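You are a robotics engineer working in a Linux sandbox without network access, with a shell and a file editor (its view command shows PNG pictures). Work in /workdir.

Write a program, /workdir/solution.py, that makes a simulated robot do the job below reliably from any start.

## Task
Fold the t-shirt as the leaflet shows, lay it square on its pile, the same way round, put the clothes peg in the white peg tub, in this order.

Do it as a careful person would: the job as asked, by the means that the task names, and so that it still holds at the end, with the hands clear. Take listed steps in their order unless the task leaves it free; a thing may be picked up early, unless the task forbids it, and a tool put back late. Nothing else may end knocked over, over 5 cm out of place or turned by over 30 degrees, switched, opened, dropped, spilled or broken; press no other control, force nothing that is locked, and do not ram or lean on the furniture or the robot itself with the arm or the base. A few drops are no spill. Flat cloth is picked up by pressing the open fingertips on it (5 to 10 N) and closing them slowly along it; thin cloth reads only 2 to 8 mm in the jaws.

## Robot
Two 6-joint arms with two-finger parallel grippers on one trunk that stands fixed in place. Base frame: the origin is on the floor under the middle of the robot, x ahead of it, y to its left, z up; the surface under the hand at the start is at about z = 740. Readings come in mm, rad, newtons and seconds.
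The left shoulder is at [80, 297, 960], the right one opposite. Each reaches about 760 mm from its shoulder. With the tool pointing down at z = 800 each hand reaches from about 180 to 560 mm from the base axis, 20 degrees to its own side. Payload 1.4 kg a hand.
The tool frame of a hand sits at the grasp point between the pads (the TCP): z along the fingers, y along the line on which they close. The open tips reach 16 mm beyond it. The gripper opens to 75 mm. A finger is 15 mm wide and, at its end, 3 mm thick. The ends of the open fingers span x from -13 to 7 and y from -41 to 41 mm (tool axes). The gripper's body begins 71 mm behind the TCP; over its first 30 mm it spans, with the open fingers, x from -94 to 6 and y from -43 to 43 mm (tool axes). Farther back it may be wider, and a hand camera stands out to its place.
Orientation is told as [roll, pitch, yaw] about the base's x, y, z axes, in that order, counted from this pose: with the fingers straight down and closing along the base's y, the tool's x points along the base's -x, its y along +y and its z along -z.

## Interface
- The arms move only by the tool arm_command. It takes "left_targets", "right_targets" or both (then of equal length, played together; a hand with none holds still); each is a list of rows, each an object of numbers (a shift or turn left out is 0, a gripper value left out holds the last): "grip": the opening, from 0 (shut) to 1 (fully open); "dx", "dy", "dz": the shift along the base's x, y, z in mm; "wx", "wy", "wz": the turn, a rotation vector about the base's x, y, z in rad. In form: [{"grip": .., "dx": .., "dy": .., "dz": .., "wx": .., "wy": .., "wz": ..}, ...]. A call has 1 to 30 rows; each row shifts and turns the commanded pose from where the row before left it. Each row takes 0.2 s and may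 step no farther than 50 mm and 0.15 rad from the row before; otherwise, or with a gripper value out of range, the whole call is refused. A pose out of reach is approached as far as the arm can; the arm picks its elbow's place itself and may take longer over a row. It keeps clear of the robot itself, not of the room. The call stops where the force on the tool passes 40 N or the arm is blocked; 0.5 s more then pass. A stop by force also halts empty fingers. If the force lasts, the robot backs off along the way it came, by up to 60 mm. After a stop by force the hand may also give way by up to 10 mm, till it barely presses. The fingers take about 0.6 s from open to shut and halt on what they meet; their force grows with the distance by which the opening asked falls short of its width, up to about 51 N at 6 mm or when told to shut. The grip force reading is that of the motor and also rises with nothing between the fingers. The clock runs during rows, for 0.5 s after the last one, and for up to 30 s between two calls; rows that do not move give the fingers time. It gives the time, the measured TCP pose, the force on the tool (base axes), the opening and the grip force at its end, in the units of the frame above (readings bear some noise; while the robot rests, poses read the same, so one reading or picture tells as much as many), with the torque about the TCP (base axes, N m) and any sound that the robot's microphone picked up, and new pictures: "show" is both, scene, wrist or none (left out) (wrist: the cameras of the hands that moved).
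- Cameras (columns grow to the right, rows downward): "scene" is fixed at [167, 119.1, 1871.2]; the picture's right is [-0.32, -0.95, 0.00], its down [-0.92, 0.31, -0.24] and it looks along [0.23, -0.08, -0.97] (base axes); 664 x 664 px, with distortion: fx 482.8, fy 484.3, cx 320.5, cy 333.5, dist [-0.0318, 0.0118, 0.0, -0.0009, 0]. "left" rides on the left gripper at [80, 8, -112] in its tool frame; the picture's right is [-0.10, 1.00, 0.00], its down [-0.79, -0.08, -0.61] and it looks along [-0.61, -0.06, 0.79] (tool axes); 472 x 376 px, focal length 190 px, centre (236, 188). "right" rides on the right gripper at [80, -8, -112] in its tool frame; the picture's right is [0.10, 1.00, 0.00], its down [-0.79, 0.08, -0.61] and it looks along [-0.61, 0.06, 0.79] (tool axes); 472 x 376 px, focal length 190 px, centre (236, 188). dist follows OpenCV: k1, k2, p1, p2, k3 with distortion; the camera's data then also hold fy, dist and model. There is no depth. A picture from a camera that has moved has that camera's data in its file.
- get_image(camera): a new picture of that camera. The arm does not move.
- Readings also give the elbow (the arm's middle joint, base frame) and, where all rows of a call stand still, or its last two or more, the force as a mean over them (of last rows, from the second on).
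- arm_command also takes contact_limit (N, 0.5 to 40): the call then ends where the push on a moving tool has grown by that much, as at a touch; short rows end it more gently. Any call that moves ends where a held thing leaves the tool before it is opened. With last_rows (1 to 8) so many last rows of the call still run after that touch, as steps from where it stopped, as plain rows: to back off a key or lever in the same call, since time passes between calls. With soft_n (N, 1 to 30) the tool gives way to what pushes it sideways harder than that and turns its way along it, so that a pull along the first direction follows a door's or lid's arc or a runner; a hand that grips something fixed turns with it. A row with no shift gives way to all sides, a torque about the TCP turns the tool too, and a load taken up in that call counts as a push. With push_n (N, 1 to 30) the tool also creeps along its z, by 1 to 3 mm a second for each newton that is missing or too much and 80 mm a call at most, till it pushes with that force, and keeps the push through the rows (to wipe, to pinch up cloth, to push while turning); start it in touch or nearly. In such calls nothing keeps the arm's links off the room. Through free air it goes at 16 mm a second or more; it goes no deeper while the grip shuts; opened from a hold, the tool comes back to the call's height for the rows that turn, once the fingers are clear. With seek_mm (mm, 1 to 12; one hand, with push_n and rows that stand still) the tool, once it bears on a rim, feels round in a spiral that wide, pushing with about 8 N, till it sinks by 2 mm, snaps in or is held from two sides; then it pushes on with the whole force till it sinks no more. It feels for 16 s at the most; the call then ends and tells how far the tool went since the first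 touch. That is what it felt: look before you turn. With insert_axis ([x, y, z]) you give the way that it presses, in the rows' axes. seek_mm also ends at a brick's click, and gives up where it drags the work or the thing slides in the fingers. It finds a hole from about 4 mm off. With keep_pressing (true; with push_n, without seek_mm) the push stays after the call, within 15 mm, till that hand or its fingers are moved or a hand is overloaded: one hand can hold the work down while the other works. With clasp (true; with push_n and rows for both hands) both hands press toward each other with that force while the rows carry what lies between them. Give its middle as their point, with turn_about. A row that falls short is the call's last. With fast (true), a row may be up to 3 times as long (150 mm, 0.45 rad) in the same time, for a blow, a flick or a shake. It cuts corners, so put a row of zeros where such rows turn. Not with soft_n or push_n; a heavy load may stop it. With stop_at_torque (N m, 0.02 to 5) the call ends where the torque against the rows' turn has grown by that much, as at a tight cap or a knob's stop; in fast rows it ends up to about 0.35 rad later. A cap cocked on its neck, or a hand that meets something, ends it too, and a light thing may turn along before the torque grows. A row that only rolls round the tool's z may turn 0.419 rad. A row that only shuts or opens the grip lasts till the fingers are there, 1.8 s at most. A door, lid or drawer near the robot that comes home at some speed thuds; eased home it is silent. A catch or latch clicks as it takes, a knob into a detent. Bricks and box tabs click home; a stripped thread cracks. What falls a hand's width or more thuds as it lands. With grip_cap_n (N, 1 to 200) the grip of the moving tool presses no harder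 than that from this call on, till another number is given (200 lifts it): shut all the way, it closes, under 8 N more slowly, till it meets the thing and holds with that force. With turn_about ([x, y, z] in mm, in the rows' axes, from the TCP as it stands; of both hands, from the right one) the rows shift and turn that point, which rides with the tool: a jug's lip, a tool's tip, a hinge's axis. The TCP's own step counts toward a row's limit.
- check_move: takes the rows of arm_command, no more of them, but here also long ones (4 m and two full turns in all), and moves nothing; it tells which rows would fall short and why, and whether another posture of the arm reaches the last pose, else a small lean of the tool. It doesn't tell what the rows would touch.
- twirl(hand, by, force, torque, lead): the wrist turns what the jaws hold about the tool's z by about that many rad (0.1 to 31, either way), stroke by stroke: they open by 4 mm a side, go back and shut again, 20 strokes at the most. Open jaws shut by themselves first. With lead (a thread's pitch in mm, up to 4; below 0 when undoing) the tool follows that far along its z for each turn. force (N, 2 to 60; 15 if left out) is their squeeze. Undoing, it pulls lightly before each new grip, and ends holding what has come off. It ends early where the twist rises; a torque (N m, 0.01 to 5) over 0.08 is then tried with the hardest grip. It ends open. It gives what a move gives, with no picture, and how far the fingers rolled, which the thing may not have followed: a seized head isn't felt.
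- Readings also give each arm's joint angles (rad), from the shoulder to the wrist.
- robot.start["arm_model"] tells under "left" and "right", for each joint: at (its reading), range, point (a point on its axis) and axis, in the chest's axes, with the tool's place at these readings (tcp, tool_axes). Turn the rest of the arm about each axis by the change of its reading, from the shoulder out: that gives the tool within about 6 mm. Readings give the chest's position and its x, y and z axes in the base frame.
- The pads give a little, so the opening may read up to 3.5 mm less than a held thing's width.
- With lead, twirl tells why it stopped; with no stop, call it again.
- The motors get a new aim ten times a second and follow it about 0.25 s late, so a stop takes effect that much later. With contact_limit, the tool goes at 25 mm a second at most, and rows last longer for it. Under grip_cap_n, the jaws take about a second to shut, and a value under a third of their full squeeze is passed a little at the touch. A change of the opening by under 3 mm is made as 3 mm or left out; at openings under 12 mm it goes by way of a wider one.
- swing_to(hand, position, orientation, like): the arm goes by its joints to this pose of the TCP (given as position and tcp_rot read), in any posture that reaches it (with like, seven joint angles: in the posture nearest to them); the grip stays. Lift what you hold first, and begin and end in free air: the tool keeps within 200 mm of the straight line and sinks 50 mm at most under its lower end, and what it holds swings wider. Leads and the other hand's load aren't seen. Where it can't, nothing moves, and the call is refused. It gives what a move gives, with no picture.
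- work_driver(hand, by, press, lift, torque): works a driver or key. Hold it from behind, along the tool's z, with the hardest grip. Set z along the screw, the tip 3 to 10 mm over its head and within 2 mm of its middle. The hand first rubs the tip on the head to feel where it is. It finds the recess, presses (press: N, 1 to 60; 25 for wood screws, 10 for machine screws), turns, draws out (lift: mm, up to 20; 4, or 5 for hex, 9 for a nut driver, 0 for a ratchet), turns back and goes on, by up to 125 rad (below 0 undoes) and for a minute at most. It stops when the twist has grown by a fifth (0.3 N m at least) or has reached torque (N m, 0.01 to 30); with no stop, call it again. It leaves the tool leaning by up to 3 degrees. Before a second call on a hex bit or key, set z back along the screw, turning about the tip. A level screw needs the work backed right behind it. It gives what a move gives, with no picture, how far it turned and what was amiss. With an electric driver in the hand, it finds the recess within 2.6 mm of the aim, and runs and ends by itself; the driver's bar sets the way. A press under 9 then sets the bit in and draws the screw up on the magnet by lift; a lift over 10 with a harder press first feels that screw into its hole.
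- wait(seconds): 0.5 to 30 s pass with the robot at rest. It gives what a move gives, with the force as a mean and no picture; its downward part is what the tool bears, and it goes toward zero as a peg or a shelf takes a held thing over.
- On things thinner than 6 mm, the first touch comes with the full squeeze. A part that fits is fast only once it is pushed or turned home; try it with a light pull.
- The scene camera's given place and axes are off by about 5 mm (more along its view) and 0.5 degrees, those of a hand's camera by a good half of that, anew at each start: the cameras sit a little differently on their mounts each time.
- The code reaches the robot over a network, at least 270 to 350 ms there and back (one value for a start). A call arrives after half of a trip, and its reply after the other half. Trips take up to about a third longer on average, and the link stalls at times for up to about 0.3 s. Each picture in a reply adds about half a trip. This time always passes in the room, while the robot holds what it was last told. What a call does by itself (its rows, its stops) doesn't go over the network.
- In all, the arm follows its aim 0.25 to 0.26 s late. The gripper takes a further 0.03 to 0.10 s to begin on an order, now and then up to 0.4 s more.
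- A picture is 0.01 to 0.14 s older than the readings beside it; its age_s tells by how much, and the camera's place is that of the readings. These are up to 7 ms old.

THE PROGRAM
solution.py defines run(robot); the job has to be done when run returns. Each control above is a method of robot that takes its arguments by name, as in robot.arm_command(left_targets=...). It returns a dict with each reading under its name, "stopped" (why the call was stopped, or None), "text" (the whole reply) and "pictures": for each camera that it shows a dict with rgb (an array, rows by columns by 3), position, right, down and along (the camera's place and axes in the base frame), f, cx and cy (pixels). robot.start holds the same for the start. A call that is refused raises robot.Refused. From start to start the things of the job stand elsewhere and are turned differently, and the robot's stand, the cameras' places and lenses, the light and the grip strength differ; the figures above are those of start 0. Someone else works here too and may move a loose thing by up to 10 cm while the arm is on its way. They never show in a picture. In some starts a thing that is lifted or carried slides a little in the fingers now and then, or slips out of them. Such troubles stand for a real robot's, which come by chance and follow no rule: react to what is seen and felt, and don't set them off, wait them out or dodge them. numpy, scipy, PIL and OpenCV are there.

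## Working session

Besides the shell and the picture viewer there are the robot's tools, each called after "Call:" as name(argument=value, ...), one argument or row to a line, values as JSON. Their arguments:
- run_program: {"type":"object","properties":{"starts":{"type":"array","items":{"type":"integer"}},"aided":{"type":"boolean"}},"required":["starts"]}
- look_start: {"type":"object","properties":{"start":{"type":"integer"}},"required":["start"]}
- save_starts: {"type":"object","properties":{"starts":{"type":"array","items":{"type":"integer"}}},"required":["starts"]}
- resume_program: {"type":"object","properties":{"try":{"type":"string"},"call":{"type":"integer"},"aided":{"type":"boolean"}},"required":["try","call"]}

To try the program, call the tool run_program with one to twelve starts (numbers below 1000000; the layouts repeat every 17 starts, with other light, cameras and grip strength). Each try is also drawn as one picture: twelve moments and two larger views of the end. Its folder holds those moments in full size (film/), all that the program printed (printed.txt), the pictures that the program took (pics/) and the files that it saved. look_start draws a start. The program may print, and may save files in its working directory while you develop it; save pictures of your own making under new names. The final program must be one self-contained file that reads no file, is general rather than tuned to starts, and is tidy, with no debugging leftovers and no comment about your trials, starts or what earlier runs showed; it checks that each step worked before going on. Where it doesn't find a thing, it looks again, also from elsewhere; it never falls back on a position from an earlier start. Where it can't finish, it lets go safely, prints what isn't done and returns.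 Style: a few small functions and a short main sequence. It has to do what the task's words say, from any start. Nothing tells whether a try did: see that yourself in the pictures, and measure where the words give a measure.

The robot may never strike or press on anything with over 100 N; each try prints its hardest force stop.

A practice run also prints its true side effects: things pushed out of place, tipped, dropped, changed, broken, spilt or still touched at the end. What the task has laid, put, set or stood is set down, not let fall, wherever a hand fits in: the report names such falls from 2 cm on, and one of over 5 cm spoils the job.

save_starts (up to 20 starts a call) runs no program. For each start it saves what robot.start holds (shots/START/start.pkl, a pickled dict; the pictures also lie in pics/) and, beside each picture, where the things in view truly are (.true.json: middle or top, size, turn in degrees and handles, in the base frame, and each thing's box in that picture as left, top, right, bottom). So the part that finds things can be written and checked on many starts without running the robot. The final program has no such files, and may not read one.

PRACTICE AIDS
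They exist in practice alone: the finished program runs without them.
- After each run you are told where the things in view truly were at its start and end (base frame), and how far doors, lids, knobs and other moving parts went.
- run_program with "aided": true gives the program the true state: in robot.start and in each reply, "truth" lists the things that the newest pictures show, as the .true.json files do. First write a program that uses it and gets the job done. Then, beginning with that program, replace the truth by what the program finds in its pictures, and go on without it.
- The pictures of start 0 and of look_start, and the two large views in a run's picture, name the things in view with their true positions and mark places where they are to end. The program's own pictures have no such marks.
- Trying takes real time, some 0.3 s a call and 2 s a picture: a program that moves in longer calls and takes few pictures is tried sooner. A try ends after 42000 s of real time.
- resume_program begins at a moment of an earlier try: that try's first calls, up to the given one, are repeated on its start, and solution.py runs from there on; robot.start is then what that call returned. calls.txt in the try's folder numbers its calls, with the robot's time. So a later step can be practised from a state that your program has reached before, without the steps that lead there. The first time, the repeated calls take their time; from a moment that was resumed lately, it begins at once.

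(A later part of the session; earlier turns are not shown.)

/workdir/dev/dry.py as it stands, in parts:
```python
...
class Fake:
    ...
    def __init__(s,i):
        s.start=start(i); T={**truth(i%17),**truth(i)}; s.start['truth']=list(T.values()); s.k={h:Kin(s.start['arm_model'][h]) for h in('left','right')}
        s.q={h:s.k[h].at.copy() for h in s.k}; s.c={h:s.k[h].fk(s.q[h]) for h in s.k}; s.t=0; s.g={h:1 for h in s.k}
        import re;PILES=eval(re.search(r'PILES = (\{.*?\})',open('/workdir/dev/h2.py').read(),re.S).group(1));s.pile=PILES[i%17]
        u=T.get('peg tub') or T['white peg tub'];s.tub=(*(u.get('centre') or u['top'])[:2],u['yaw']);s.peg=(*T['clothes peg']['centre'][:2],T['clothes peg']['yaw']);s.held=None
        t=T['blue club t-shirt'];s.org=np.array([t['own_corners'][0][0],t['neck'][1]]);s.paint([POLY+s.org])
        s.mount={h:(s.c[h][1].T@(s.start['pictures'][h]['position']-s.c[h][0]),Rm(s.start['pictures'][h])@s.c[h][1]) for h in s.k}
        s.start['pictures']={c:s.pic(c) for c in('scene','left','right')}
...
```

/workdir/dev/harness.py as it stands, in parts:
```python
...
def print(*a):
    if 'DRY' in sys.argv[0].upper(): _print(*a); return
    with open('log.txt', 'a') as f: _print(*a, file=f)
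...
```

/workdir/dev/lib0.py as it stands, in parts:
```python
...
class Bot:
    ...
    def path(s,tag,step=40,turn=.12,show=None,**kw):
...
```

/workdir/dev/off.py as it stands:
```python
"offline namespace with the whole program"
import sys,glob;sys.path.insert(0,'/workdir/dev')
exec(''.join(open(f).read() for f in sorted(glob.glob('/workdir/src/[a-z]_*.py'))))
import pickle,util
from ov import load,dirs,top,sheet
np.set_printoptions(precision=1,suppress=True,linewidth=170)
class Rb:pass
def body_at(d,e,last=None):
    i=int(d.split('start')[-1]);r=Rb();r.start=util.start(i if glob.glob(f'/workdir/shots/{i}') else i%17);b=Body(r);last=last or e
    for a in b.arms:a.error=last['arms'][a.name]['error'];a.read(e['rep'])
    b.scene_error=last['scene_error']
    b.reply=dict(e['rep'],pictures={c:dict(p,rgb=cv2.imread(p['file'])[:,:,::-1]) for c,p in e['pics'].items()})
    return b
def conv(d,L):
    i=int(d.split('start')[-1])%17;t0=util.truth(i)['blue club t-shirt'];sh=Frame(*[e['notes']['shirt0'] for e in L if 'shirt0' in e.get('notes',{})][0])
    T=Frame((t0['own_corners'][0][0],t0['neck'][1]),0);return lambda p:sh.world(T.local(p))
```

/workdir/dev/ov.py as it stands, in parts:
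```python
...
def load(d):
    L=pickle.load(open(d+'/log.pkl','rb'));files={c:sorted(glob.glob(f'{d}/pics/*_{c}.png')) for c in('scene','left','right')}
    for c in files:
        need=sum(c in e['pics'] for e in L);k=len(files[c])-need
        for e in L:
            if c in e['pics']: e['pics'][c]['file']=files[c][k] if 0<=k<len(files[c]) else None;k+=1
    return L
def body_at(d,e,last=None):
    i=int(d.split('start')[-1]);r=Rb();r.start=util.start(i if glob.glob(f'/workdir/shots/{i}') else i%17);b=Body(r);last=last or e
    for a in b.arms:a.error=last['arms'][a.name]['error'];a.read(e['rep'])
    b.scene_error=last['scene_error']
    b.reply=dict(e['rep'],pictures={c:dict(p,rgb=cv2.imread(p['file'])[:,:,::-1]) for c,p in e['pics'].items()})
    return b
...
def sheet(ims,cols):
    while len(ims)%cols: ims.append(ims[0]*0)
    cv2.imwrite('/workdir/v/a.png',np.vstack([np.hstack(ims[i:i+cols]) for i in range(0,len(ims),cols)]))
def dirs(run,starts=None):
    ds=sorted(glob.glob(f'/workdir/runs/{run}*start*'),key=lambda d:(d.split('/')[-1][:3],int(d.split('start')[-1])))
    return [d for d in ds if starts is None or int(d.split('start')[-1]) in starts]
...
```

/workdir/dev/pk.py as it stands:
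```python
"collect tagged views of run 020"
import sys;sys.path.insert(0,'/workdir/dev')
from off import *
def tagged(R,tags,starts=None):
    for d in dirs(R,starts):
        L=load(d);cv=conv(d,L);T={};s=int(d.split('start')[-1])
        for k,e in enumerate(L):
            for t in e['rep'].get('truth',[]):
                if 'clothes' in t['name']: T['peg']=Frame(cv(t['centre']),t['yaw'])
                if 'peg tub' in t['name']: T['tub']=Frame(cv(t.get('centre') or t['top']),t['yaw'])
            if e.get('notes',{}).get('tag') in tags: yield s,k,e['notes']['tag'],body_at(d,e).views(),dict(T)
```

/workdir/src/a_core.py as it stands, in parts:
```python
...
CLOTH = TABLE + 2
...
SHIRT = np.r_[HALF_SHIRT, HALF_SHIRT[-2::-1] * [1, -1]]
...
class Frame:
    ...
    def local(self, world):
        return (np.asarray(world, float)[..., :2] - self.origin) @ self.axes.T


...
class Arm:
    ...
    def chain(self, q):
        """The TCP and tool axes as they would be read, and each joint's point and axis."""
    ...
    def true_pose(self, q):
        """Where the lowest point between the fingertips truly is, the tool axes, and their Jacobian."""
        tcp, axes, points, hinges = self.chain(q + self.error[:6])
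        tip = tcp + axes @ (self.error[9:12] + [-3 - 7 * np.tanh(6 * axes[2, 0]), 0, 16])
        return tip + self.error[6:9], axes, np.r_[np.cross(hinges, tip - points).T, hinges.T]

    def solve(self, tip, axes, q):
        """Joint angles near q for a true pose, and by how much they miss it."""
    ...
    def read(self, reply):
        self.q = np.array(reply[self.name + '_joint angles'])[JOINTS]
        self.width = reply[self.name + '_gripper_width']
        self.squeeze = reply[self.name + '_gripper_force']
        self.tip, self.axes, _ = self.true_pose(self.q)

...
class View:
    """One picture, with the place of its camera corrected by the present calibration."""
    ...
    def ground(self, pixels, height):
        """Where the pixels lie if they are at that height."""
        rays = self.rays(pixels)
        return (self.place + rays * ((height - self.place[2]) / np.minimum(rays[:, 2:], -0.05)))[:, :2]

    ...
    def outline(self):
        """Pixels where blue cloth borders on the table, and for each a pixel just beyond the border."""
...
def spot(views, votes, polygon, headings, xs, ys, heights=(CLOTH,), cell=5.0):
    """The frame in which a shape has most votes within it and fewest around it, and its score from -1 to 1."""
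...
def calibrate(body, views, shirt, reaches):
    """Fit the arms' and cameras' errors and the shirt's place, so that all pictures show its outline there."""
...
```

Call:
run_program(
  starts=[103,104,105,107,108,109,110,112,114,115,116,117],
  aided=true,
)

```text
start 103: the program ran to its end; ended at 347 s after 120 calls; force stops 0; side effects: none; picture: runs/021_start103/film.png
truly, at the start (base frame, mm): blue club t-shirt middle [434.0, -70.0, 742.0], its own corners (two of the hem, then the upper outer ends) [[174.0, -252.0, 742.0], [174.0, 112.0, 743.0], [561.0, 205.0, 743.0], [561.0, -345.0, 743.0]], the middle of its top edge [658.0, -70.0, 742.0], 100% lying open; clothes peg middle [291.0, -291.0, 748.0], turned 9.0 degrees; white peg tub top [597.0, 289.0, 744.0], turned -90.0 degrees; folded blue t-shirt middle [363.0, 326.0, 771.0], turned -76.0 degrees; folded blue t-shirt middle [377.0, 328.0, 750.0], turned -79.0 degrees; peg tub middle [597.0, 289.0, 756.0], turned -90.0 degrees; field tray middle [315.0, -497.0, 755.0], turned -90.0 degrees
truly, at the end (base frame, mm): blue club t-shirt middle [358.0, 334.0, 793.0], its own corners (two of the hem, then the upper outer ends) [[419.0, 465.0, 748.0], [450.0, 295.0, 792.0], [424.0, 371.0, 797.0], [426.0, 329.0, 786.0]], the middle of its top edge [485.0, 357.0, 777.0], 32% lying open; clothes peg middle [585.0, 288.0, 752.0], turned -92.0 degrees; white peg tub top [595.0, 289.0, 744.0], turned -90.0 degrees; field tray middle [315.0, -497.0, 755.0], turned -90.0 degrees; folded blue t-shirt middle [363.0, 326.0, 771.0], turned -76.0 degrees; folded blue t-shirt middle [377.0, 328.0, 750.0], turned -79.0 degrees; landing cloth middle [547.0, -481.0, 769.0],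 its own corners [[525.0, -463.0, 767.0], [570.0, -583.0, 745.0], [479.0, -380.0, 766.0], [564.0, -422.0, 740.0]], 16% lying open

start 104: the program ran to its end; ended at 366 s after 126 calls; force stops 1, the hardest at 40 N; side effects: none; picture: runs/021_start104/film.png
truly, at the start (base frame, mm): blue club t-shirt middle [434.0, -20.0, 742.0], its own corners (two of the hem, then the upper outer ends) [[174.0, -202.0, 742.0], [174.0, 162.0, 743.0], [561.0, 255.0, 743.0], [561.0, -295.0, 743.0]], the middle of its top edge [658.0, -20.0, 742.0], 100% lying open; clothes peg middle [386.0, -232.0, 748.0], turned 17.0 degrees; white peg tub top [566.0, 408.0, 744.0], turned -66.0 degrees; field tray middle [315.0, -447.0, 755.0], turned -90.0 degrees; folded blue t-shirt middle [323.0, 381.0, 771.0], turned -100.0 degrees; folded blue t-shirt middle [331.0, 365.0, 750.0], turned -102.0 degrees; landing cloth middle [547.0, -431.0, 769.0], its own corners [[525.0, -413.0, 767.0], [570.0, -533.0, 745.0], [479.0, -330.0, 766.0], [564.0, -372.0, 740.0]], 16% lying open; peg tub middle [566.0, 408.0, 756.0], turned -66.0 degrees
truly, at the end (base frame, mm): blue club t-shirt middle [319.0, 384.0, 793.0], its own corners (two of the hem, then the upper outer ends) [[437.0, 485.0, 767.0], [387.0, 294.0, 800.0], [378.0, 401.0, 805.0], [376.0, 340.0, 796.0]], the middle of its top edge [441.0, 352.0, 780.0], 31% lying open; clothes peg middle [560.0, 399.0, 752.0], turned -66.0 degrees; white peg tub top [565.0, 408.0, 744.0], turned -66.0 degrees; field tray middle [315.0, -447.0, 755.0], turned -90.0 degrees; folded blue t-shirt middle [331.0, 365.0, 750.0], turned -102.0 degrees; landing cloth middle [547.0, -431.0, 769.0], its own corners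 [[525.0, -413.0, 767.0], [570.0, -533.0, 745.0], [479.0, -330.0, 766.0], [564.0, -372.0, 740.0]], 16% lying open; peg tub middle [565.0, 408.0, 756.0], turned -66.0 degrees

start 105: the program ran to its end; ended at 408 s after 125 calls; force stops 0; side effects: none; picture: runs/021_start105/film.png
truly, at the start (base frame, mm): blue club t-shirt middle [484.0, 80.0, 742.0], its own corners (two of the hem, then the upper outer ends) [[224.0, -102.0, 742.0], [224.0, 262.0, 743.0], [611.0, 355.0, 743.0], [611.0, -195.0, 743.0]], the middle of its top edge [708.0, 80.0, 742.0], 100% lying open; clothes peg middle [397.0, -182.0, 748.0], turned -24.0 degrees; white peg tub top [632.0, 454.0, 744.0], turned -82.0 degrees; folded blue t-shirt middle [375.0, 496.0, 771.0], turned -92.0 degrees; folded blue t-shirt middle [384.0, 486.0, 750.0], turned -95.0 degrees; field tray middle [365.0, -347.0, 755.0], turned -90.0 degrees
truly, at the end (base frame, mm): blue club t-shirt middle [353.0, 497.0, 794.0], its own corners (two of the hem, then the upper outer ends) [[430.0, 576.0, 785.0], [437.0, 409.0, 789.0], [435.0, 491.0, 785.0], [395.0, 466.0, 799.0]], the middle of its top edge [483.0, 492.0, 783.0], 31% lying open; clothes peg middle [634.0, 456.0, 752.0], turned 100.0 degrees; white peg tub top [629.0, 454.0, 744.0], turned -82.0 degrees; folded blue t-shirt middle [384.0, 486.0, 750.0], turned -95.0 degrees; field tray middle [365.0, -347.0, 755.0], turned -90.0 degrees

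start 107: the program ran to its end; ended at 125 s after 41 calls; force stops 0; side effects: none; picture: runs/021_start107/film.png
truly, at the start (base frame, mm): blue club t-shirt middle [434.0, 30.0, 742.0], its own corners (two of the hem, then the upper outer ends) [[174.0, -152.0, 742.0], [174.0, 212.0, 743.0], [561.0, 305.0, 743.0], [561.0, -245.0, 743.0]], the middle of its top edge [658.0, 30.0, 742.0], 100% lying open; clothes peg middle [405.0, -200.0, 748.0], turned -17.0 degrees; white peg tub top [559.0, 431.0, 744.0], turned -118.0 degrees; folded blue t-shirt middle [316.0, 416.0, 771.0], turned -93.0 degrees; folded blue t-shirt middle [325.0, 405.0, 750.0], turned -95.0 degrees; peg tub middle [559.0, 431.0, 756.0], turned -118.0 degrees; field tray middle [315.0, -397.0, 755.0], turned -90.0 degrees
truly, at the end (base frame, mm): blue club t-shirt middle [430.0, -3.0, 745.0], its own corners (two of the hem, then the upper outer ends) [[174.0, -148.0, 742.0], [189.0, 52.0, 762.0], [559.0, -27.0, 752.0], [555.0, -240.0, 741.0]], the middle of its top edge [650.0, 33.0, 742.0], 76% lying open; clothes peg middle [405.0, -200.0, 748.0], turned -17.0 degrees; white peg tub top [559.0, 431.0, 744.0], turned -118.0 degrees; folded blue t-shirt middle [316.0, 416.0, 771.0], turned -93.0 degrees; folded blue t-shirt middle [325.0, 405.0, 750.0], turned -95.0 degrees; field tray middle [315.0, -397.0, 755.0], turned -90.0 degrees; peg tub middle [559.0, 431.0, 756.0], turned -118.0 degrees; landing cloth middle [547.0, -381.0, 769.0], its own corners [[525.0, -363.0, 767.0], [570.0, -483.0, 745.0], [479.0, -280.0, 766.0], [564.0, -322.0, 740.0]], 16% lying open

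start 108: the program ran to its end; ended at 392 s after 141 calls; force stops 1, the hardest at 40 N; side effects: none; picture: runs/021_start108/film.png
truly, at the start (base frame, mm): blue club t-shirt middle [434.0, 80.0, 742.0], its own corners (two of the hem, then the upper outer ends) [[174.0, -102.0, 742.0], [174.0, 262.0, 743.0], [561.0, 355.0, 743.0], [561.0, -195.0, 743.0]], the middle of its top edge [658.0, 80.0, 742.0], 100% lying open; clothes peg middle [346.0, -184.0, 748.0], turned 1.0 degrees; white peg tub top [533.0, 503.0, 744.0], turned -107.0 degrees; folded blue t-shirt middle [309.0, 500.0, 771.0], turned -88.0 degrees; folded blue t-shirt middle [319.0, 494.0, 750.0], turned -90.0 degrees; field tray middle [315.0, -347.0, 755.0], turned -90.0 degrees; peg tub middle [533.0, 503.0, 756.0], turned -107.0 degrees; landing cloth middle [547.0, -331.0, 769.0], its own corners [[525.0, -313.0, 767.0], [570.0, -433.0, 745.0], [479.0, -230.0, 766.0], [564.0, -272.0, 740.0]], 16% lying open
truly, at the end (base frame, mm): blue club t-shirt middle [309.0, 500.0, 794.0], its own corners (two of the hem, then the upper outer ends) [[400.0, 572.0, 787.0], [407.0, 433.0, 790.0], [375.0, 526.0, 804.0], [357.0, 476.0, 794.0]], the middle of its top edge [427.0, 515.0, 782.0], 29% lying open; clothes peg middle [536.0, 498.0, 752.0], turned 79.0 degrees; white peg tub top [531.0, 504.0, 744.0], turned -107.0 degrees; folded blue t-shirt middle [309.0, 500.0, 771.0], turned -88.0 degrees; folded blue t-shirt middle [319.0, 494.0, 750.0], turned -90.0 degrees; field tray middle [315.0, -347.0, 755.0], turned -90.0 degrees; peg tub middle [531.0, 504.0, 756.0], turned -107.0 degrees; landing cloth middle [547.0, -331.0, 769.0], its own corners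 [[525.0, -313.0, 767.0], [570.0, -433.0, 745.0], [479.0, -230.0, 766.0], [564.0, -272.0, 740.0]], 16% lying open

start 109: the program ran to its end; ended at 365 s after 119 calls; force stops 0; side effects: none; picture: runs/021_start109/film.png
truly, at the start (base frame, mm): blue club t-shirt middle [434.0, -120.0, 742.0], its own corners (two of the hem, then the upper outer ends) [[174.0, -302.0, 742.0], [174.0, 62.0, 743.0], [561.0, 155.0, 743.0], [561.0, -395.0, 743.0]], the middle of its top edge [658.0, -120.0, 742.0], 100% lying open; clothes peg middle [346.0, -375.0, 748.0], turned -15.0 degrees; white peg tub top [602.0, 287.0, 744.0], turned -93.0 degrees; folded blue t-shirt middle [374.0, 308.0, 771.0], turned -89.0 degrees; folded blue t-shirt middle [383.0, 301.0, 750.0], turned -91.0 degrees; peg tub middle [602.0, 287.0, 756.0], turned -93.0 degrees
truly, at the end (base frame, mm): blue club t-shirt middle [371.0, 314.0, 795.0], its own corners (two of the hem, then the upper outer ends) [[467.0, 369.0, 786.0], [471.0, 254.0, 789.0], [433.0, 371.0, 798.0], [419.0, 277.0, 794.0]], the middle of its top edge [495.0, 310.0, 780.0], 27% lying open; clothes peg middle [609.0, 298.0, 752.0], turned 86.0 degrees; white peg tub top [602.0, 287.0, 744.0], turned -93.0 degrees; field tray middle [315.0, -547.0, 755.0], turned -90.0 degrees; folded blue t-shirt middle [374.0, 308.0, 771.0], turned -89.0 degrees; folded blue t-shirt middle [383.0, 301.0, 750.0], turned -91.0 degrees; landing cloth middle [547.0, -531.0, 769.0], its own corners [[525.0, -513.0, 767.0], [570.0, -633.0, 745.0], [479.0, -430.0, 766.0], [564.0, -472.0, 740.0]], 16% lying open

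start 110: the program ran to its end; ended at 350 s after 115 calls; force stops 0; side effects: none; picture: runs/021_start110/film.png
truly, at the start (base frame, mm): blue club t-shirt middle [434.0, -70.0, 742.0], its own corners (two of the hem, then the upper outer ends) [[174.0, -252.0, 742.0], [174.0, 112.0, 743.0], [561.0, 205.0, 743.0], [561.0, -345.0, 743.0]], the middle of its top edge [658.0, -70.0, 742.0], 100% lying open; clothes peg middle [333.0, -308.0, 748.0], turned 8.0 degrees; white peg tub top [597.0, 306.0, 744.0], turned -83.0 degrees; folded blue t-shirt middle [383.0, 349.0, 771.0], turned -88.0 degrees; folded blue t-shirt middle [392.0, 342.0, 750.0], turned -91.0 degrees; field tray middle [315.0, -497.0, 755.0], turned -90.0 degrees; landing cloth middle [547.0, -481.0, 769.0], its own corners [[525.0, -463.0, 767.0], [570.0, -583.0, 745.0], [479.0, -380.0, 766.0], [564.0, -422.0, 740.0]], 16% lying open; peg tub middle [597.0, 306.0, 756.0], turned -83.0 degrees
truly, at the end (base frame, mm): blue club t-shirt middle [384.0, 351.0, 794.0], its own corners (two of the hem, then the upper outer ends) [[487.0, 466.0, 772.0], [478.0, 260.0, 785.0], [435.0, 388.0, 797.0], [435.0, 313.0, 793.0]], the middle of its top edge [506.0, 348.0, 779.0], 30% lying open; clothes peg middle [586.0, 309.0, 752.0], turned -84.0 degrees; white peg tub top [597.0, 306.0, 744.0], turned -83.0 degrees; field tray middle [315.0, -497.0, 755.0], turned -90.0 degrees; folded blue t-shirt middle [383.0, 349.0, 771.0], turned -88.0 degrees; folded blue t-shirt middle [392.0, 342.0, 750.0], turned -91.0 degrees; landing cloth middle [548.0, -481.0, 769.0], its own corners [[525.0, -463.0, 767.0], [570.0, -583.0, 745.0], [480.0, -378.0, 766.0], [564.0, -422.0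, 740.0]], 15% lying open

start 112: the program ran to its end; ended at 350 s after 118 calls; force stops 0; side effects: none; picture: runs/021_start112/film.png
truly, at the start (base frame, mm): blue club t-shirt middle [434.0, 30.0, 742.0], its own corners (two of the hem, then the upper outer ends) [[174.0, -152.0, 742.0], [174.0, 212.0, 743.0], [561.0, 305.0, 743.0], [561.0, -245.0, 743.0]], the middle of its top edge [658.0, 30.0, 742.0], 100% lying open; clothes peg middle [322.0, -224.0, 748.0], turned 3.0 degrees; white peg tub top [562.0, 449.0, 744.0], turned -59.0 degrees; folded blue t-shirt middle [319.0, 402.0, 771.0], turned -86.0 degrees; folded blue t-shirt middle [333.0, 398.0, 750.0], turned -88.0 degrees; field tray middle [315.0, -397.0, 755.0], turned -90.0 degrees; landing cloth middle [547.0, -381.0, 769.0], its own corners [[525.0, -363.0, 767.0], [570.0, -483.0, 745.0], [479.0, -280.0, 766.0], [564.0, -322.0, 740.0]], 16% lying open
truly, at the end (base frame, mm): blue club t-shirt middle [314.0, 405.0, 795.0], its own corners (two of the hem, then the upper outer ends) [[395.0, 506.0, 785.0], [397.0, 365.0, 785.0], [380.0, 446.0, 807.0], [363.0, 377.0, 799.0]], the middle of its top edge [442.0, 414.0, 781.0], 30% lying open; clothes peg middle [553.0, 451.0, 752.0], turned -63.0 degrees; white peg tub top [560.0, 448.0, 744.0], turned -59.0 degrees; folded blue t-shirt middle [319.0, 402.0, 771.0], turned -86.0 degrees; folded blue t-shirt middle [333.0, 398.0, 750.0], turned -88.0 degrees; field tray middle [315.0, -397.0, 755.0], turned -90.0 degrees; landing cloth middle [547.0, -381.0, 769.0], its own corners [[525.0, -363.0, 767.0], [570.0, -483.0, 745.0], [479.0, -280.0, 766.0], [564.0, -322.0, 740.0]], 16% lying open; peg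 tub middle [560.0, 448.0, 756.0], turned -59.0 degrees

start 114: the program ran to its end; ended at 373 s after 127 calls; force stops 0; side effects: none; picture: runs/021_start114/film.png
truly, at the start (base frame, mm): blue club t-shirt middle [434.0, -120.0, 742.0], its own corners (two of the hem, then the upper outer ends) [[174.0, -302.0, 742.0], [174.0, 62.0, 743.0], [561.0, 155.0, 743.0], [561.0, -395.0, 743.0]], the middle of its top edge [658.0, -120.0, 742.0], 100% lying open; clothes peg middle [305.0, -345.0, 748.0], turned 8.0 degrees; white peg tub top [605.0, 261.0, 744.0], turned -87.0 degrees; folded blue t-shirt middle [360.0, 295.0, 771.0], turned -82.0 degrees; folded blue t-shirt middle [373.0, 295.0, 750.0], turned -84.0 degrees; peg tub middle [605.0, 261.0, 756.0], turned -87.0 degrees; field tray middle [315.0, -547.0, 755.0], turned -90.0 degrees; landing cloth middle [547.0, -531.0, 769.0], its own corners [[525.0, -513.0, 767.0], [570.0, -633.0, 745.0], [479.0, -430.0, 766.0], [564.0, -472.0, 740.0]], 16% lying open
truly, at the end (base frame, mm): blue club t-shirt middle [353.0, 298.0, 794.0], its own corners (two of the hem, then the upper outer ends) [[437.0, 402.0, 785.0], [434.0, 242.0, 797.0], [414.0, 338.0, 803.0], [409.0, 263.0, 790.0]], the middle of its top edge [479.0, 314.0, 780.0], 31% lying open; clothes peg middle [581.0, 265.0, 752.0], turned -94.0 degrees; white peg tub top [596.0, 260.0, 744.0], turned -90.0 degrees; field tray middle [315.0, -547.0, 755.0], turned -90.0 degrees; folded blue t-shirt middle [373.0, 295.0, 750.0], turned -84.0 degrees; landing cloth middle [547.0, -531.0, 769.0], its own corners [[525.0, -513.0, 767.0], [570.0, -633.0, 745.0], [479.0, -430.0, 766.0], [564.0, -472.0, 740.0]],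 16% lying open

start 115: the program ran to its end; ended at 360 s after 121 calls; force stops 0; side effects: none; picture: runs/021_start115/film.png
truly, at the start (base frame, mm): blue club t-shirt middle [434.0, 30.0, 742.0], its own corners (two of the hem, then the upper outer ends) [[174.0, -152.0, 742.0], [174.0, 212.0, 743.0], [561.0, 305.0, 743.0], [561.0, -245.0, 743.0]], the middle of its top edge [658.0, 30.0, 742.0], 100% lying open; clothes peg middle [290.0, -190.0, 748.0], turned -1.0 degrees; white peg tub top [593.0, 421.0, 744.0], turned -88.0 degrees; folded blue t-shirt middle [378.0, 459.0, 771.0], turned -92.0 degrees; folded blue t-shirt middle [387.0, 449.0, 750.0], turned -94.0 degrees; field tray middle [315.0, -397.0, 755.0], turned -90.0 degrees; peg tub middle [593.0, 421.0, 756.0], turned -88.0 degrees; landing cloth middle [547.0, -381.0, 769.0], its own corners [[525.0, -363.0, 767.0], [570.0, -483.0, 745.0], [479.0, -280.0, 766.0], [564.0, -322.0, 740.0]], 16% lying open
truly, at the end (base frame, mm): blue club t-shirt middle [377.0, 458.0, 794.0], its own corners (two of the hem, then the upper outer ends) [[436.0, 504.0, 804.0], [469.0, 383.0, 785.0], [441.0, 484.0, 807.0], [425.0, 420.0, 796.0]], the middle of its top edge [500.0, 450.0, 779.0], 30% lying open; clothes peg middle [594.0, 427.0, 752.0], turned 90.0 degrees; white peg tub top [591.0, 422.0, 744.0], turned -88.0 degrees; field tray middle [315.0, -397.0, 755.0], turned -90.0 degrees; landing cloth middle [547.0, -381.0, 769.0], its own corners [[525.0, -363.0, 767.0], [570.0, -483.0, 745.0], [479.0, -280.0, 766.0], [564.0, -322.0, 740.0]], 16% lying open; peg tub middle [591.0, 422.0, 756.0], turned -88.0 degrees

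start 116: the program ran to its end; ended at 367 s after 122 calls; force stops 0; side effects: none; picture: runs/021_start116/film.png
truly, at the start (base frame, mm): blue club t-shirt middle [434.0, 80.0, 742.0], its own corners (two of the hem, then the upper outer ends) [[174.0, -102.0, 742.0], [174.0, 262.0, 743.0], [561.0, 355.0, 743.0], [561.0, -195.0, 743.0]], the middle of its top edge [658.0, 80.0, 742.0], 100% lying open; clothes peg middle [327.0, -169.0, 748.0], turned 9.0 degrees; white peg tub top [560.0, 517.0, 744.0], turned -87.0 degrees; folded blue t-shirt middle [333.0, 454.0, 771.0], turned -81.0 degrees; folded blue t-shirt middle [347.0, 455.0, 750.0], turned -84.0 degrees; field tray middle [315.0, -347.0, 755.0], turned -90.0 degrees; peg tub middle [560.0, 517.0, 756.0], turned -87.0 degrees
truly, at the end (base frame, mm): blue club t-shirt middle [330.0, 454.0, 794.0], its own corners (two of the hem, then the upper outer ends) [[394.0, 545.0, 789.0], [448.0, 390.0, 789.0], [383.0, 493.0, 806.0], [374.0, 426.0, 787.0]], the middle of its top edge [449.0, 480.0, 781.0], 30% lying open; clothes peg middle [566.0, 510.0, 752.0], turned 90.0 degrees; white peg tub top [560.0, 517.0, 744.0], turned -87.0 degrees; folded blue t-shirt middle [333.0, 454.0, 771.0], turned -81.0 degrees; field tray middle [315.0, -347.0, 755.0], turned -90.0 degrees; peg tub middle [560.0, 517.0, 756.0], turned -87.0 degrees; landing cloth middle [547.0, -331.0, 769.0], its own corners [[525.0, -313.0, 767.0], [570.0, -433.0, 745.0], [479.0, -230.0, 766.0], [564.0, -272.0, 740.0]], 16% lying open

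start 117: the program ran to its end; ended at 126 s after 41 calls; force stops 0; side effects: none; picture: runs/021_start117/film.png
truly, at the start (base frame, mm): blue club t-shirt middle [434.0, 30.0, 742.0], its own corners (two of the hem, then the upper outer ends) [[174.0, -152.0, 742.0], [174.0, 212.0, 743.0], [561.0, 305.0, 743.0], [561.0, -245.0, 743.0]], the middle of its top edge [658.0, 30.0, 742.0], 100% lying open; clothes peg middle [316.0, -231.0, 748.0], turned -27.0 degrees; white peg tub top [544.0, 477.0, 744.0], turned -80.0 degrees; folded blue t-shirt middle [316.0, 404.0, 771.0], turned -97.0 degrees; folded blue t-shirt middle [325.0, 390.0, 750.0], turned -99.0 degrees; peg tub middle [544.0, 477.0, 756.0], turned -80.0 degrees; field tray middle [315.0, -397.0, 755.0], turned -90.0 degrees
truly, at the end (base frame, mm): blue club t-shirt middle [433.0, -4.0, 744.0], its own corners (two of the hem, then the upper outer ends) [[170.0, -144.0, 742.0], [195.0, 48.0, 751.0], [550.0, -44.0, 752.0], [555.0, -242.0, 741.0]], the middle of its top edge [656.0, 25.0, 742.0], 77% lying open; clothes peg middle [316.0, -231.0, 748.0], turned -27.0 degrees; white peg tub top [544.0, 477.0, 744.0], turned -80.0 degrees; folded blue t-shirt middle [316.0, 404.0, 771.0], turned -97.0 degrees; folded blue t-shirt middle [325.0, 390.0, 750.0], turned -99.0 degrees; field tray middle [315.0, -397.0, 755.0], turned -90.0 degrees; peg tub middle [544.0, 477.0, 756.0], turned -80.0 degrees; landing cloth middle [547.0, -381.0, 769.0], its own corners [[525.0, -363.0, 767.0], [570.0, -483.0, 745.0], [479.0, -280.0, 766.0], [564.0, -322.0, 740.0]], 16% lying open
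```

```bash
cd /workdir; for d in runs/021*; do echo "== $d"; cat $d/printed.txt; grep -h "offsets\|on pile\|Not done\|!!" $d/log.txt | cut -c1-200; done; tail -n 32 runs/021_start107/log.txt | cut -c1-170
```

```text
== runs/021_start103
   offsets [33.  -3.6 -4. ]
   offsets [ 6.   2.8 -2. ]
   on pile laid middle [-2.9  8.2] corners [ 113.  125. -104.  108. -129.  -87.  109. -114.] top 815.0 neck [125.9   0.6] fit [-1.6  4.1]
== runs/021_start104
    !! stopped in row 5 (right hand): the force on the tool passed its limit at 40 N (the readings are from after the stop); the commanded pose is now the measured one
   offsets [42.1 -4.  -4. ]
    !! stopped in row 4 (right hand): the arm was blocked (arm near the robot's body); the commanded pose is now the measured one
   offsets [ 6.8 -2.7 -4. ]
   on pile laid middle [-6.9  1.6] corners [-116.   92. -112.  -98.  106. -110.   94.  122.] top 816.0 neck [121.2  -8.1] fit [ 1.  -0.3]
== runs/021_start105
   offsets [ 42.  -13.9  -4. ]
   offsets [43.4 -7.7 -2. ]
   offsets [-7.8 -0.9  0. ]
   on pile laid middle [-19.1   1.3] corners [  90.  113. -133.   99. -130.  -93.   96. -115.] top 819.0 neck [108.1  -0.2] fit [4.9 0.5]
== runs/021_start107
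Not done: fold the t-shirt, lay it on its pile, put the peg in the tub (the right side of the t-shirt could not be picked up).
== runs/021_start108
    !! stopped in row 5 (left hand): the force on the tool passed its limit at 40 N (the readings are from after the stop); the commanded pose is now the measured one
   offsets [21.8 -6.5 -2. ]
    !! right hand out of reach, approached as far as the arm can: row 1 (row 1: the arm would meet the other arm; short by 28.0 mm and 0.0 rad)
    !! left hand out of reach, approached as far as the arm can: row 3 (row 3: the arm would meet the other arm; short by 21.0 mm and 0.035 rad)
   offsets [ 2.7 11.   2. ]
    !! right hand out of reach, approached as far as the arm can: row 1 (row 1: the arm would meet the other arm; short by 44.0 mm and 0.017 rad)
    !! left hand out of reach, approached as far as the arm can: row 2 (row 2: the arm would meet the other arm; short by 35.0 mm and 0.087 rad)
   on pile laid middle [-0.1 -3.2] corners [ 104.  112. -115.   96. -100. -103.  110. -119.] top 817.0 neck [118.5  10.9] fit [ 3.  -2.6]
    !! right hand out of reach, approached as far as the arm can: row 1 (row 1: the arm would meet the other arm; short by 45.0 mm and 0.017 rad)
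    !! left hand out of reach, approached as far as the arm can: row 2 (row 2: the arm would meet the other arm; short by 45.0 mm and 0.052 rad)
    !! right hand out of reach, approached as far as the arm can: row 1 (row 1: the arm would meet the other arm; short by 46.0 mm and 0.017 rad)
    !! left hand out of reach, approached as far as the arm can: row 2 (row 2: the arm would meet the other arm; short by 35.0 mm and 0.052 rad)
== runs/021_start109
   offsets [ 17.3 -17.   -6. ]
   offsets [23.4 -3.2  0. ]
   offsets [4.  3.1 0. ]
   on pile laid middle [-3.6  8.1] corners [ 102.  113. -116.   98. -111.  -86.  110.  -93.] top 818.0 neck [121.   -0.1] fit [-3.1  2.9]
== runs/021_start110
   offsets [22.  -0.4 -2. ]
   offsets [ 4.   0.1 -2. ]
   on pile laid middle [ 1.9 -1.8] corners [-105.  102. -109. -100.  105. -117.  116.  108.] top 817.0 neck [122.9  -5.3] fit [-2.4 -0.8]
== runs/021_start112
   offsets [ 26.  -10.4  -4. ]
   offsets [6.8 0.4 0. ]
   on pile laid middle [0.8 0.7] corners [ 115.  107. -109.  106. -113.  -99.  111. -111.] top 815.0 neck [123.5   3.4] fit [-1.   0.3]
== runs/021_start114
    !! stopped in row 3 (left hand): the held thing left the tool; the commanded pose is now the measured one
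   offsets [24.9 -5.2 -4. ]
   offsets [ 1.3  3.  -2. ]
   on pile laid middle [-2.  -3.3] corners [ 119.   95. -112.  106. -115. -103.  101. -111.] top 816.0 neck [120.5   2.3] fit [-2.   4.8]
== runs/021_start115
   offsets [ 31.3 -10.   -4. ]
   offsets [ 7.2 -4.8 -2. ]
   on pile laid middle [-0.2 -1.5] corners [-112.  101. -113.  -97.  114. -117.  109.  107.] top 819.0 neck [122.2  -4.7] fit [0.  0.3]
== runs/021_start116
   offsets [23.4  1.3  0. ]
   offsets [5.8 5.4 0. ]
   on pile laid middle [ 0.9 -0.7] corners [ 106.  112. -108.   98. -106. -107.  112. -106.] top 820.0 neck [118.6   7.5] fit [ 0.8 -0.6]
== runs/021_start117
Not done: fold the t-shirt, lay it on its pile, put the peg in the tub (the right side of the t-shirt could not be picked up).
 13 travel    t=42.5 T=33886 l tip [499.3 265.6 909.9] miss [ 0.4  4.2 -0.1] F [-13.8, 0.4, -3.6] w 74.5 0.0 
 14 travel    t=45.4 T=33894 l tip [481.3 252.3 841.4] miss [-0.  -5.  -1.6] F [9.4, -0.8, -0.1] w 38.9 0.1 
 15 hover     t=47.4 T=33901 l tip [485.6 251.9 786.1] miss [ 4.3 -5.4 -1.9] F [-0.7, -0.7, 2.8] w 38.9 0.0 
 16 hover     t=49.0 T=33906 l tip [481.2 258.9 775.2] miss [-0.1  1.6  0.2] F [1.3, -1.6, 1.9] w 38.9 0.2 
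 17 pinch     t=52.9 T=34076 l tip [488.4 249.5 744.2] miss [-7.8  4.9  1.8] F [-9.5, 3.3, 9.4] w 2.0 59.1 
 18 flip_in   t=58.5 T=34430 l tip [537.4  -1.6 754.4] miss [ 0.9 -2.6  2.4] F [-11.4, 7.1, 2.1] w 2.0 58.7 
 19 let_go    t=61.2 T=34531 l tip [545.9 -46.9 842.2] miss [ 9.  -7.9 10.2] F [1.2, -0.2, -1.6] w 29.7 0.0 
 20 travel    t=64.9 T=34541 l tip [258.1 169.8 950.2] miss [-1.7  0.9  0.2] F [4.8, -2.9, 1.7] w 74.5 0.0 
 20 travel    t=64.9 T=34541 r tip [263.7 -95.9 947.3] miss [ 1.   5.2 -2.7] F [-5.4, -5.0, -2.9] w 75.0 0.1 
 21 travel    t=68.5 T=34551 l tip [504.7 167.5 947.3] miss [ 4.9 -3.9 -2.7] F [-12.4, 4.1, -4.1] w 74.5 0.0 
 21 travel    t=68.5 T=34551 r tip [ 503.9 -100.3  956.1] miss [ 1.3 -1.7  6.1] F [-9.0, -3.0, -3.7] w 75.0 0.1 
 22 travel    t=72.3 T=34561 l tip [ 246.8  466.4 1001.7] miss [-3.2 -3.6  1.7] F [4.5, 2.9, 3.2] w 74.5 0.0 
 23 travel    t=75.0 T=34568 r tip [ 229.2 -129.4  840.2] miss [ 0.9 -3.2 -2.8] F [6.3, 1.8, -2.1] w 39.8 0.0 
 24 hover     t=77.1 T=34574 r tip [ 224.1 -130.1  784.8] miss [-4.3 -3.9 -3.2] F [0.4, -0.2, 3.6] w 39.8 0.1 
 25 hover     t=78.7 T=34578 r tip [ 228.3 -127.4  775.1] miss [-0.1 -1.2  0.1] F [1.6, 0.5, 3.2] w 39.8 0.0 
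 26 pinch     t=82.7 T=34686 r tip [ 238.2 -110.2  733. ] miss [10.1 -4.  -9.4] F [-3.7, -5.6, 2.4] w 0.0 0.1 
 27 flip_in   t=86.2 T=34743 r tip [233.7 -27.  753.6] miss [6.3 2.3 1.6] F [-4.8, -6.3, 3.2] w 0.0 0.1 
 28 let_go    t=88.8 T=34753 r tip [234.1  19.7 835.6] miss [7.1 8.9 3.6] F [0.6, -1.3, -2.0] w 30.0 0.2 
 29 travel    t=90.7 T=34759 r tip [ 227.3 -124.5  846.5] miss [-1.1 -0.3  3.5] F [4.4, 3.3, -0.5] w 44.0 0.1 
 30 hover     t=92.7 T=34765 r tip [ 226. -127.  787.] miss [-2.3 -2.8 -1. ] F [0.7, 1.6, 2.7] w 44.0 0.1 
 31 hover     t=94.3 T=34771 r tip [ 228.2 -124.2  774.8] miss [-0.1  0.1 -0.2] F [1.0, -0.2, 2.8] w 44.0 0.1 
 32 pinch     t=98.4 T=34885 r tip [ 232.4 -105.9  733. ] miss [ 4.3 -3.6 -9.4] F [-3.9, -4.9, 2.1] w 0.0 45.4 
 33 flip_in   t=101.9 T=34945 r tip [228.3 -31.8 752.2] miss [0.9 1.4 0.2] F [-3.6, -4.7, 2.1] w 0.0 45.1 
 34 let_go    t=104.5 T=34951 r tip [233.3  14.1 834.1] miss [6.3 7.3 2.1] F [0.3, -1.0, -2.9] w 29.7 0.1 
 35 travel    t=106.4 T=34958 r tip [ 228.4 -119.4  847.5] miss [0.  2.8 4.5] F [5.3, 2.4, -0.1] w 47.6 0.2 
 36 hover     t=108.4 T=34963 r tip [ 229.  -121.6  788.2] miss [0.6 0.7 0.2] F [0.4, 0.0, 3.0] w 47.6 0.0 
 37 hover     t=110.0 T=34967 r tip [ 228.1 -122.3  774.1] miss [-0.3 -0.1 -0.9] F [1.4, 1.3, 2.1] w 47.6 0.0 
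 38 pinch     t=114.3 T=35105 r tip [ 229.6 -104.6  732.9] miss [ 1.5 -6.4 -9.4] F [-3.3, -4.5, 3.4] w 0.0 45.2 
 39 flip_in   t=117.7 T=35154 r tip [225.6 -38.9 752.1] miss [-1.9 -1.7  0.1] F [-3.5, -5.9, 1.6] w 0.0 45.1 
 40 let_go    t=120.4 T=35161 r tip [233.9  11.4 837.2] miss [6.8 8.6 5.2] F [-0.7, -2.0, -1.9] w 30.0 0.1 
Not done: fold the t-shirt, lay it on its pile, put the peg in the tub (the right side of the t-shirt could not be picked up).
 41 travel    t=124.4 T=35170 r tip [ 249.4 -468.3 1000.2] miss [-0.6  1.7  0.2] F [0.4, 0.0, -3.8] w 74.8 0.1 
```

```bash
cd /workdir; cat > /tmp/a.py <<'E'
import sys;sys.path.insert(0,'/workdir/dev')
from pk import *
import glob
old={};exec(''.join(open(f).read() for f in sorted(glob.glob('/workdir/dev/src_r019/[a-z]_*.py'))),old)
def resurvey(d,mode,verbose=False):
    L=load(d);E=[e for e in L if e['pics']];n=[i for i,e in enumerate(E) if 'shirt0' in e.get('notes',{})][0]
    b=body_at(d,E[0]);b.scene_error=np.zeros(6)
    for a in b.arms:a.error=np.zeros(15)
    return L,E,n,b
for d in dirs('021'):
    L=load(d);e=[e for e in L if 'shirt0' in e.get('notes',{})][0];e2=L[L.index(e)+1]
    np.set_printoptions(precision=1)
    P=[x for x in L if x['who']=='pinch']
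    print(d[-3:],'pinch z',[round(x['arms'][x['moved'][0]]['tip'][2]) for x in P[:4]],'shirt',np.array(e['notes']['shirt0'][0]),round(e['notes']['shirt0'][1],1))
    for a in 'left','right': er=e2['arms'][a]['error'];print('     ',a,np.degrees(er[:6]),er[6:12],np.degrees(er[12:]))
E
python /tmp/a.py; head -12 runs/021_start107/log.txt | cut -c1-150; ls runs/021_start107/pics | head
```

```text
103 pinch z [740, 743, 740, 739] shirt [165.7 -73.6] -0.1
      left [-0.2 -0.8  0.  -2.1 -0.3  0.8] [-16.6  -7.  -11.9  -1.4   4.9  -7.8] [-0.1  0.1 -0.1]
      right [ 0.  -1.5  2.2  4.3  1.5 -2.2] [ 19.2   7.6 -14.3   0.8  -4.5  -6.5] [-0.2 -0.7 -0. ]
104 pinch z [741, 741, 746, 745] shirt [171.2 -21.4] -0.1
      left [ 0.4 -0.5  0.4 -2.9  1.1  2. ] [-11.7  -2.5  -8.1   1.5   3.7  -8.4] [-0.1 -0.2 -0.1]
      right [ 0.  -1.   1.6  2.1  0.8 -1.6] [ 10.9   5.6 -11.6   3.3  -1.4 -14.6] [-0.3 -0.3 -0. ]
105 pinch z [738, 738, 743, 744] shirt [221.3  80.7] 0.1
      left [ 0.5  0.2 -0.6 -2.2  1.8  0.1] [-11.3  -4.3  -7.6  -2.1   1.5  -5.1] [ 0.1 -0.4 -0. ]
      right [ 0.3 -1.2  2.2 -1.9  1.6 -2.2] [  0.8   8.9  -8.6  -2.2  -6.4 -11.2] [ 0.1 -0.2  0. ]
107 pinch z [749, 744, 733, 733] shirt [171.3  33. ] 0.6
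      left [-0.  -0.8  0.7  2.7  1.9 -1.6] [ 10.3  -5.7 -12.3   7.1   2.8 -13. ] [-0.2 -1.   0. ]
      right [-0.1 -0.4 -0.6 -3.1 -2.5 -2.9] [-14.5   5.2 -11.3  -2.8  -3.2  -0.1] [ 0.2 -0.3 -0. ]
108 pinch z [745, 745, 739, 737] shirt [169.1  78.9] -0.1
      left [ 0.1 -0.8  0.9  0.9 -0.  -2.1] [  3.3  -7.3 -11.1   2.5   3.6 -11.3] [ 0.1 -0.3  0. ]
      right [ 0.4 -1.2  2.2 -1.4  2.1  2.9] [-1.5  7.1 -7.1 -0.9 -0.8 -3.4] [-0.2 -0.7  0.1]
109 pinch z [744, 738, 740, 741] shirt [ 171.8 -119.7] 0.3
      left [-0.1  0.   0.4  2.5  1.   2.5] [  9.3  -4.5 -11.1   4.2   0.1  -9.8] [ 0.4 -0.3 -0. ]
      right [-0.1 -0.4 -0.1 -1.2 -1.4  0.8] [ -5.7   2.5 -11.5  -2.6  -2.5  -8.9] [-0.7 -0.6  0. ]
110 pinch z [737, 738, 747, 744] shirt [170.9 -71.5] 0.2
      left [ 0.2 -0.8 -0.5 -0.8  0.7  2.9] [-10.6  -3.5 -13.4  -1.    4.6  -1.9] [ 0.1 -0.1 -0.1]
      right [ 0.1 -0.9  1.3  1.5 -1.3  1.9] [  9.8  -1.3 -11.2   6.6  -0.3 -11.7] [-0.4 -0.6  0. ]
112 pinch z [742, 740, 741, 740] shirt [171.9  30.9] -0.1
      left [-0.4 -0.7  1.1 -2.1 -1.7 -3.4] [-5.8 -5.6 -8.7  1.7  7.1 -7. ] [ 0.1 -0.2 -0. ]
      right [-0.5 -1.2  1.1 -0.3 -1.5  0.2] [  1.8   5.4 -12.6   0.2  -4.5  -7. ] [-0.2 -0.6  0. ]
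114 pinch z [746, 741, 742, 742] shirt [ 169.8 -115.8] 0.1
      left [-0.1 -0.9  0.2 -1.2  1.2 -3. ] [ -8.7  -4.7 -12.4   6.7   6.2  -9.2] [ 0.   0.1 -0. ]
      right [ 0.2 -0.9  1.1  0.9  0.4 -0.2] [  5.6   9.2 -13.   -0.3  -6.4 -10. ] [-0.2 -0.5  0.1]
115 pinch z [745, 744, 743, 742] shirt [171.2  31.9] -0.1
      left [-0.2 -0.4  1.5 -1.6 -1.7  6.7] [ -1.    4.9  -6.8   0.5   4.5 -12.9] [ 0.2 -0.3 -0.2]
      right [ 0.6 -0.5  0.6 -0.9  1.5  1. ] [ -4.    6.4 -10.2   1.    0.1 -11. ] [-0.1 -0.3  0. ]
116 pinch z [743, 740, 740, 738] shirt [156.   82.4] -0.1
      left [ 0.1 -1.   1.9  1.9  1.2  1.4] [-0.6 -4.4 -9.8  1.1  3.7 -7.5] [ 0.  -0.8 -0.1]
      right [ 0.6 -0.7  1.   4.6  1.5  2. ] [  4.3   6.2 -12.8   0.7  -1.8  -7.1] [-0.6 -0.5  0.1]
117 pinch z [745, 742, 735, 735] shirt [171.   25.4] -0.7
      left [ 0.1 -0.5  0.6 -0.6 -1.8 -0.3] [ -0.1  -7.4  -9.5   3.4   5.1 -10.7] [-0.1 -0.3 -0. ]
      right [ 0.7 -1.2  1.6  0.9  5.3 -1.8] [  4.3  10.3 -12.2  -3.2  -2.8   3.1] [-0.2 -0.3 -0. ]
     spot cloth_votes [175.  25.] 0 0.78
  1 travel    t=2.5 T=33110 l tip [394.9 194.9 947.5] miss [-0.8  2.2 -2.5] F [-5.8, 3.0, -2.4] w 75.0 0.1 
  1 travel    t=2.5 T=33110 r tip [ 396.4 -130.5  947.5] miss [-0.5 -3.2 -2.5] F [-8.5, -3.8, -4.7] w 75.0 0.1 
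  2 travel    t=6.2 T=33124 l tip [335.4 220.8 904.7] miss [ 3.9 -1.7  4.7] F [6.0, -2.3, 1.3] w 75.0 0.0 
  2 travel    t=6.2 T=33124 r tip [ 334.2 -155.3  904. ] miss [2.3 2.2 4. ] F [6.1, 2.4, 2.0] w 75.0 0.1 
  3 travel    t=10.7 T=33137 l tip [273.  209.6 889.4] miss [-1.9 -1.8 -0.6] F [-7.5, 0.4, -1.8] w 75.0 0.1 
  3 travel    t=10.7 T=33137 r tip [ 275.5 -147.4  889.8] miss [ 0.2  1.2 -0.2] F [-7.7, -3.3, -0.7] w 75.0 0.1 
  4 travel    t=14.1 T=33149 l tip [455.3 253.3 941.8] miss [1.  1.5 1.8] F [-11.3, 0.9, -4.2] w 75.0 0.1 
  4 travel    t=14.1 T=33149 r tip [ 448.7 -189.2  941.2] miss [-6.2 -1.   1.2] F [-10.5, -3.5, -3.4] w 75.0 0.1 
  5 travel    t=17.7 T=33161 l tip [515.5 183.5 873.4] miss [-2.4 -2.8 -6.6] F [9.6, -2.3, -0.4] w 75.0 0.0 
  5 travel    t=17.7 T=33161 r tip [ 523.6 -112.3  877. ] miss [ 3.2  1.3 -3. ] F [7.9, 3.6, 0.7] w 75.0 0.0 
shirt [171.3  33. ] 0.6020140392392104
000_left.json
000_left.png
000_right.json
000_right.png
000_scene.json
000_scene.png
001_left.json
001_left.png
001_right.json
001_right.png
```

```bash
cd /workdir; cat > dev/rs.py <<'E'
"re-run the survey offline"
import sys;sys.path.insert(0,'/workdir/dev')
from pk import *
import json
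def start_views(d,b):
    pics={}
    for c in 'scene','left','right':
        j=json.load(open(f'{d}/pics/000_{c}.json'));j['rgb']=cv2.imread(f'{d}/pics/000_{c}.png')[:,:,::-1];pics[c]=j
    return pics
def resurvey(d,patch=None):
    L=load(d);n=[i for i,e in enumerate(L) if 'shirt0' in e.get('notes',{})][0]
    b=body_at(d,L[0]);b.scene_error=np.zeros(6)
    for a in b.arms:a.error=np.zeros(15)
    pics=start_views(d,b);views=[]
    for c,p in pics.items():
        arm={'left':b.left,'right':b.right}.get(c)
        if arm is not None:
            R=np.array([p[k] for k in('right','down','along')]).T;e0=L[0]['pics'][c];R0=np.array([e0[k] for k in('right','down','along')]).T
            t,ax=arm.chain(L[0]['arms'][c]['q'])[:2];ax1=R@R0.T@ax;t1=np.array(p['position'])-ax1@ax.T@(np.array(e0['position'])-t)
            arm.q,_=arm.solve(t1+ax1@[-3-7*np.tanh(6*ax1[2,0]),0,16],ax1,arm.zero)
        views.append(View(b,p,arm))
    def P(vs):
        for v in vs:
            if patch: patch(v)
        return vs
    P(views)
    shirt,_=spot(views, View.cloth_votes, SHIRT, (0, -8, 8), (110, 350), (-330, 330))
    shirt,_=calibrate(b, views, shirt, [40, 30, 25, 20, 15, 10, 7, 5, 3])
    for e in L[:n+1]:
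        b.reply=body_at(d,e).reply
        for a in b.arms:a.read(e['rep'])
        views+=P(b.views());shirt,m=calibrate(b, views, shirt, [15, 10, 6, 4, 3, 2, 2])
    return L,b,views,shirt,m
def pinch_z(L,b):
    P=[x for x in L if x['who']=='pinch' and len(x['moved'])==1][:4]
    return [round(getattr(b,x['moved'][0]).true_pose(x['arms'][x['moved'][0]]['q'])[0][2]) for x in P]
E
cat > /tmp/a.py <<'E'
import sys;sys.path.insert(0,'/workdir/dev')
from rs import *
old={};exec(''.join(open(f).read() for f in sorted(glob.glob('/workdir/dev/src_r019/[a-z]_*.py'))),old)
def po(v): o=old['View'].__new__(old['View']);o.rgb=v.rgb;v.outline=o.outline
ims=[]
for d in dirs('021',[107,117]):
  for patch in po,None:
    L,b,views,sh,m=resurvey(d,patch);print(d[-3:],bool(patch),sh.origin,round(sh.heading,2),pinch_z(L,b),m,b.right.error[6:12])
    im=np.full((600,700,3),255,'u1')
    f=lambda p:(np.c_[350-p[:,1],540-p[:,0]]).round().astype(int)
    cv2.polylines(im,[f(SHIRT)],1,(0,0,0))
    for v in views:
        px,by=v.outline()
        if len(px):
            q=f(sh.local(v.ground(px,CLOTH)));q=q[(q>=0).all(1)&(q<[700,600]).all(1)]
            im[q[:,1],q[:,0]]=(0,160,0) if v.arm is None else (255,0,0) if v.arm is b.left else (0,0,255)
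    ims.append(im)
sheet(ims,2)
E
python /tmp/a.py
```

```text
107 True [170.3  33.5] 0.58 [748, 744, 733, 733] [428, 695, 811, 687, 619, 981, 866, 802, 598, 482, 461, 446, 376] [-15.6   5.8 -11.6  -2.9  -3.3  -0.3]
107 False [171.3  33. ] 0.6 [749, 744, 733, 733] [542, 375, 470, 711, 679, 1022, 535, 892, 460, 516, 415, 522, 548] [-14.5   5.2 -11.3  -2.8  -3.2  -0.1]
117 True [171.1  25.2] -0.65 [745, 742, 735, 735] [363, 686, 821, 677, 674, 503, 486, 785, 433, 527, 538, 538, 536] [  4.6   9.9 -12.2  -3.1  -2.7   3.2]
117 False [171.   25.4] -0.66 [745, 742, 735, 735] [388, 367, 873, 703, 680, 504, 508, 902, 455, 529, 541, 542, 543] [  4.3  10.2 -12.3  -3.2  -2.7   3.1]
```

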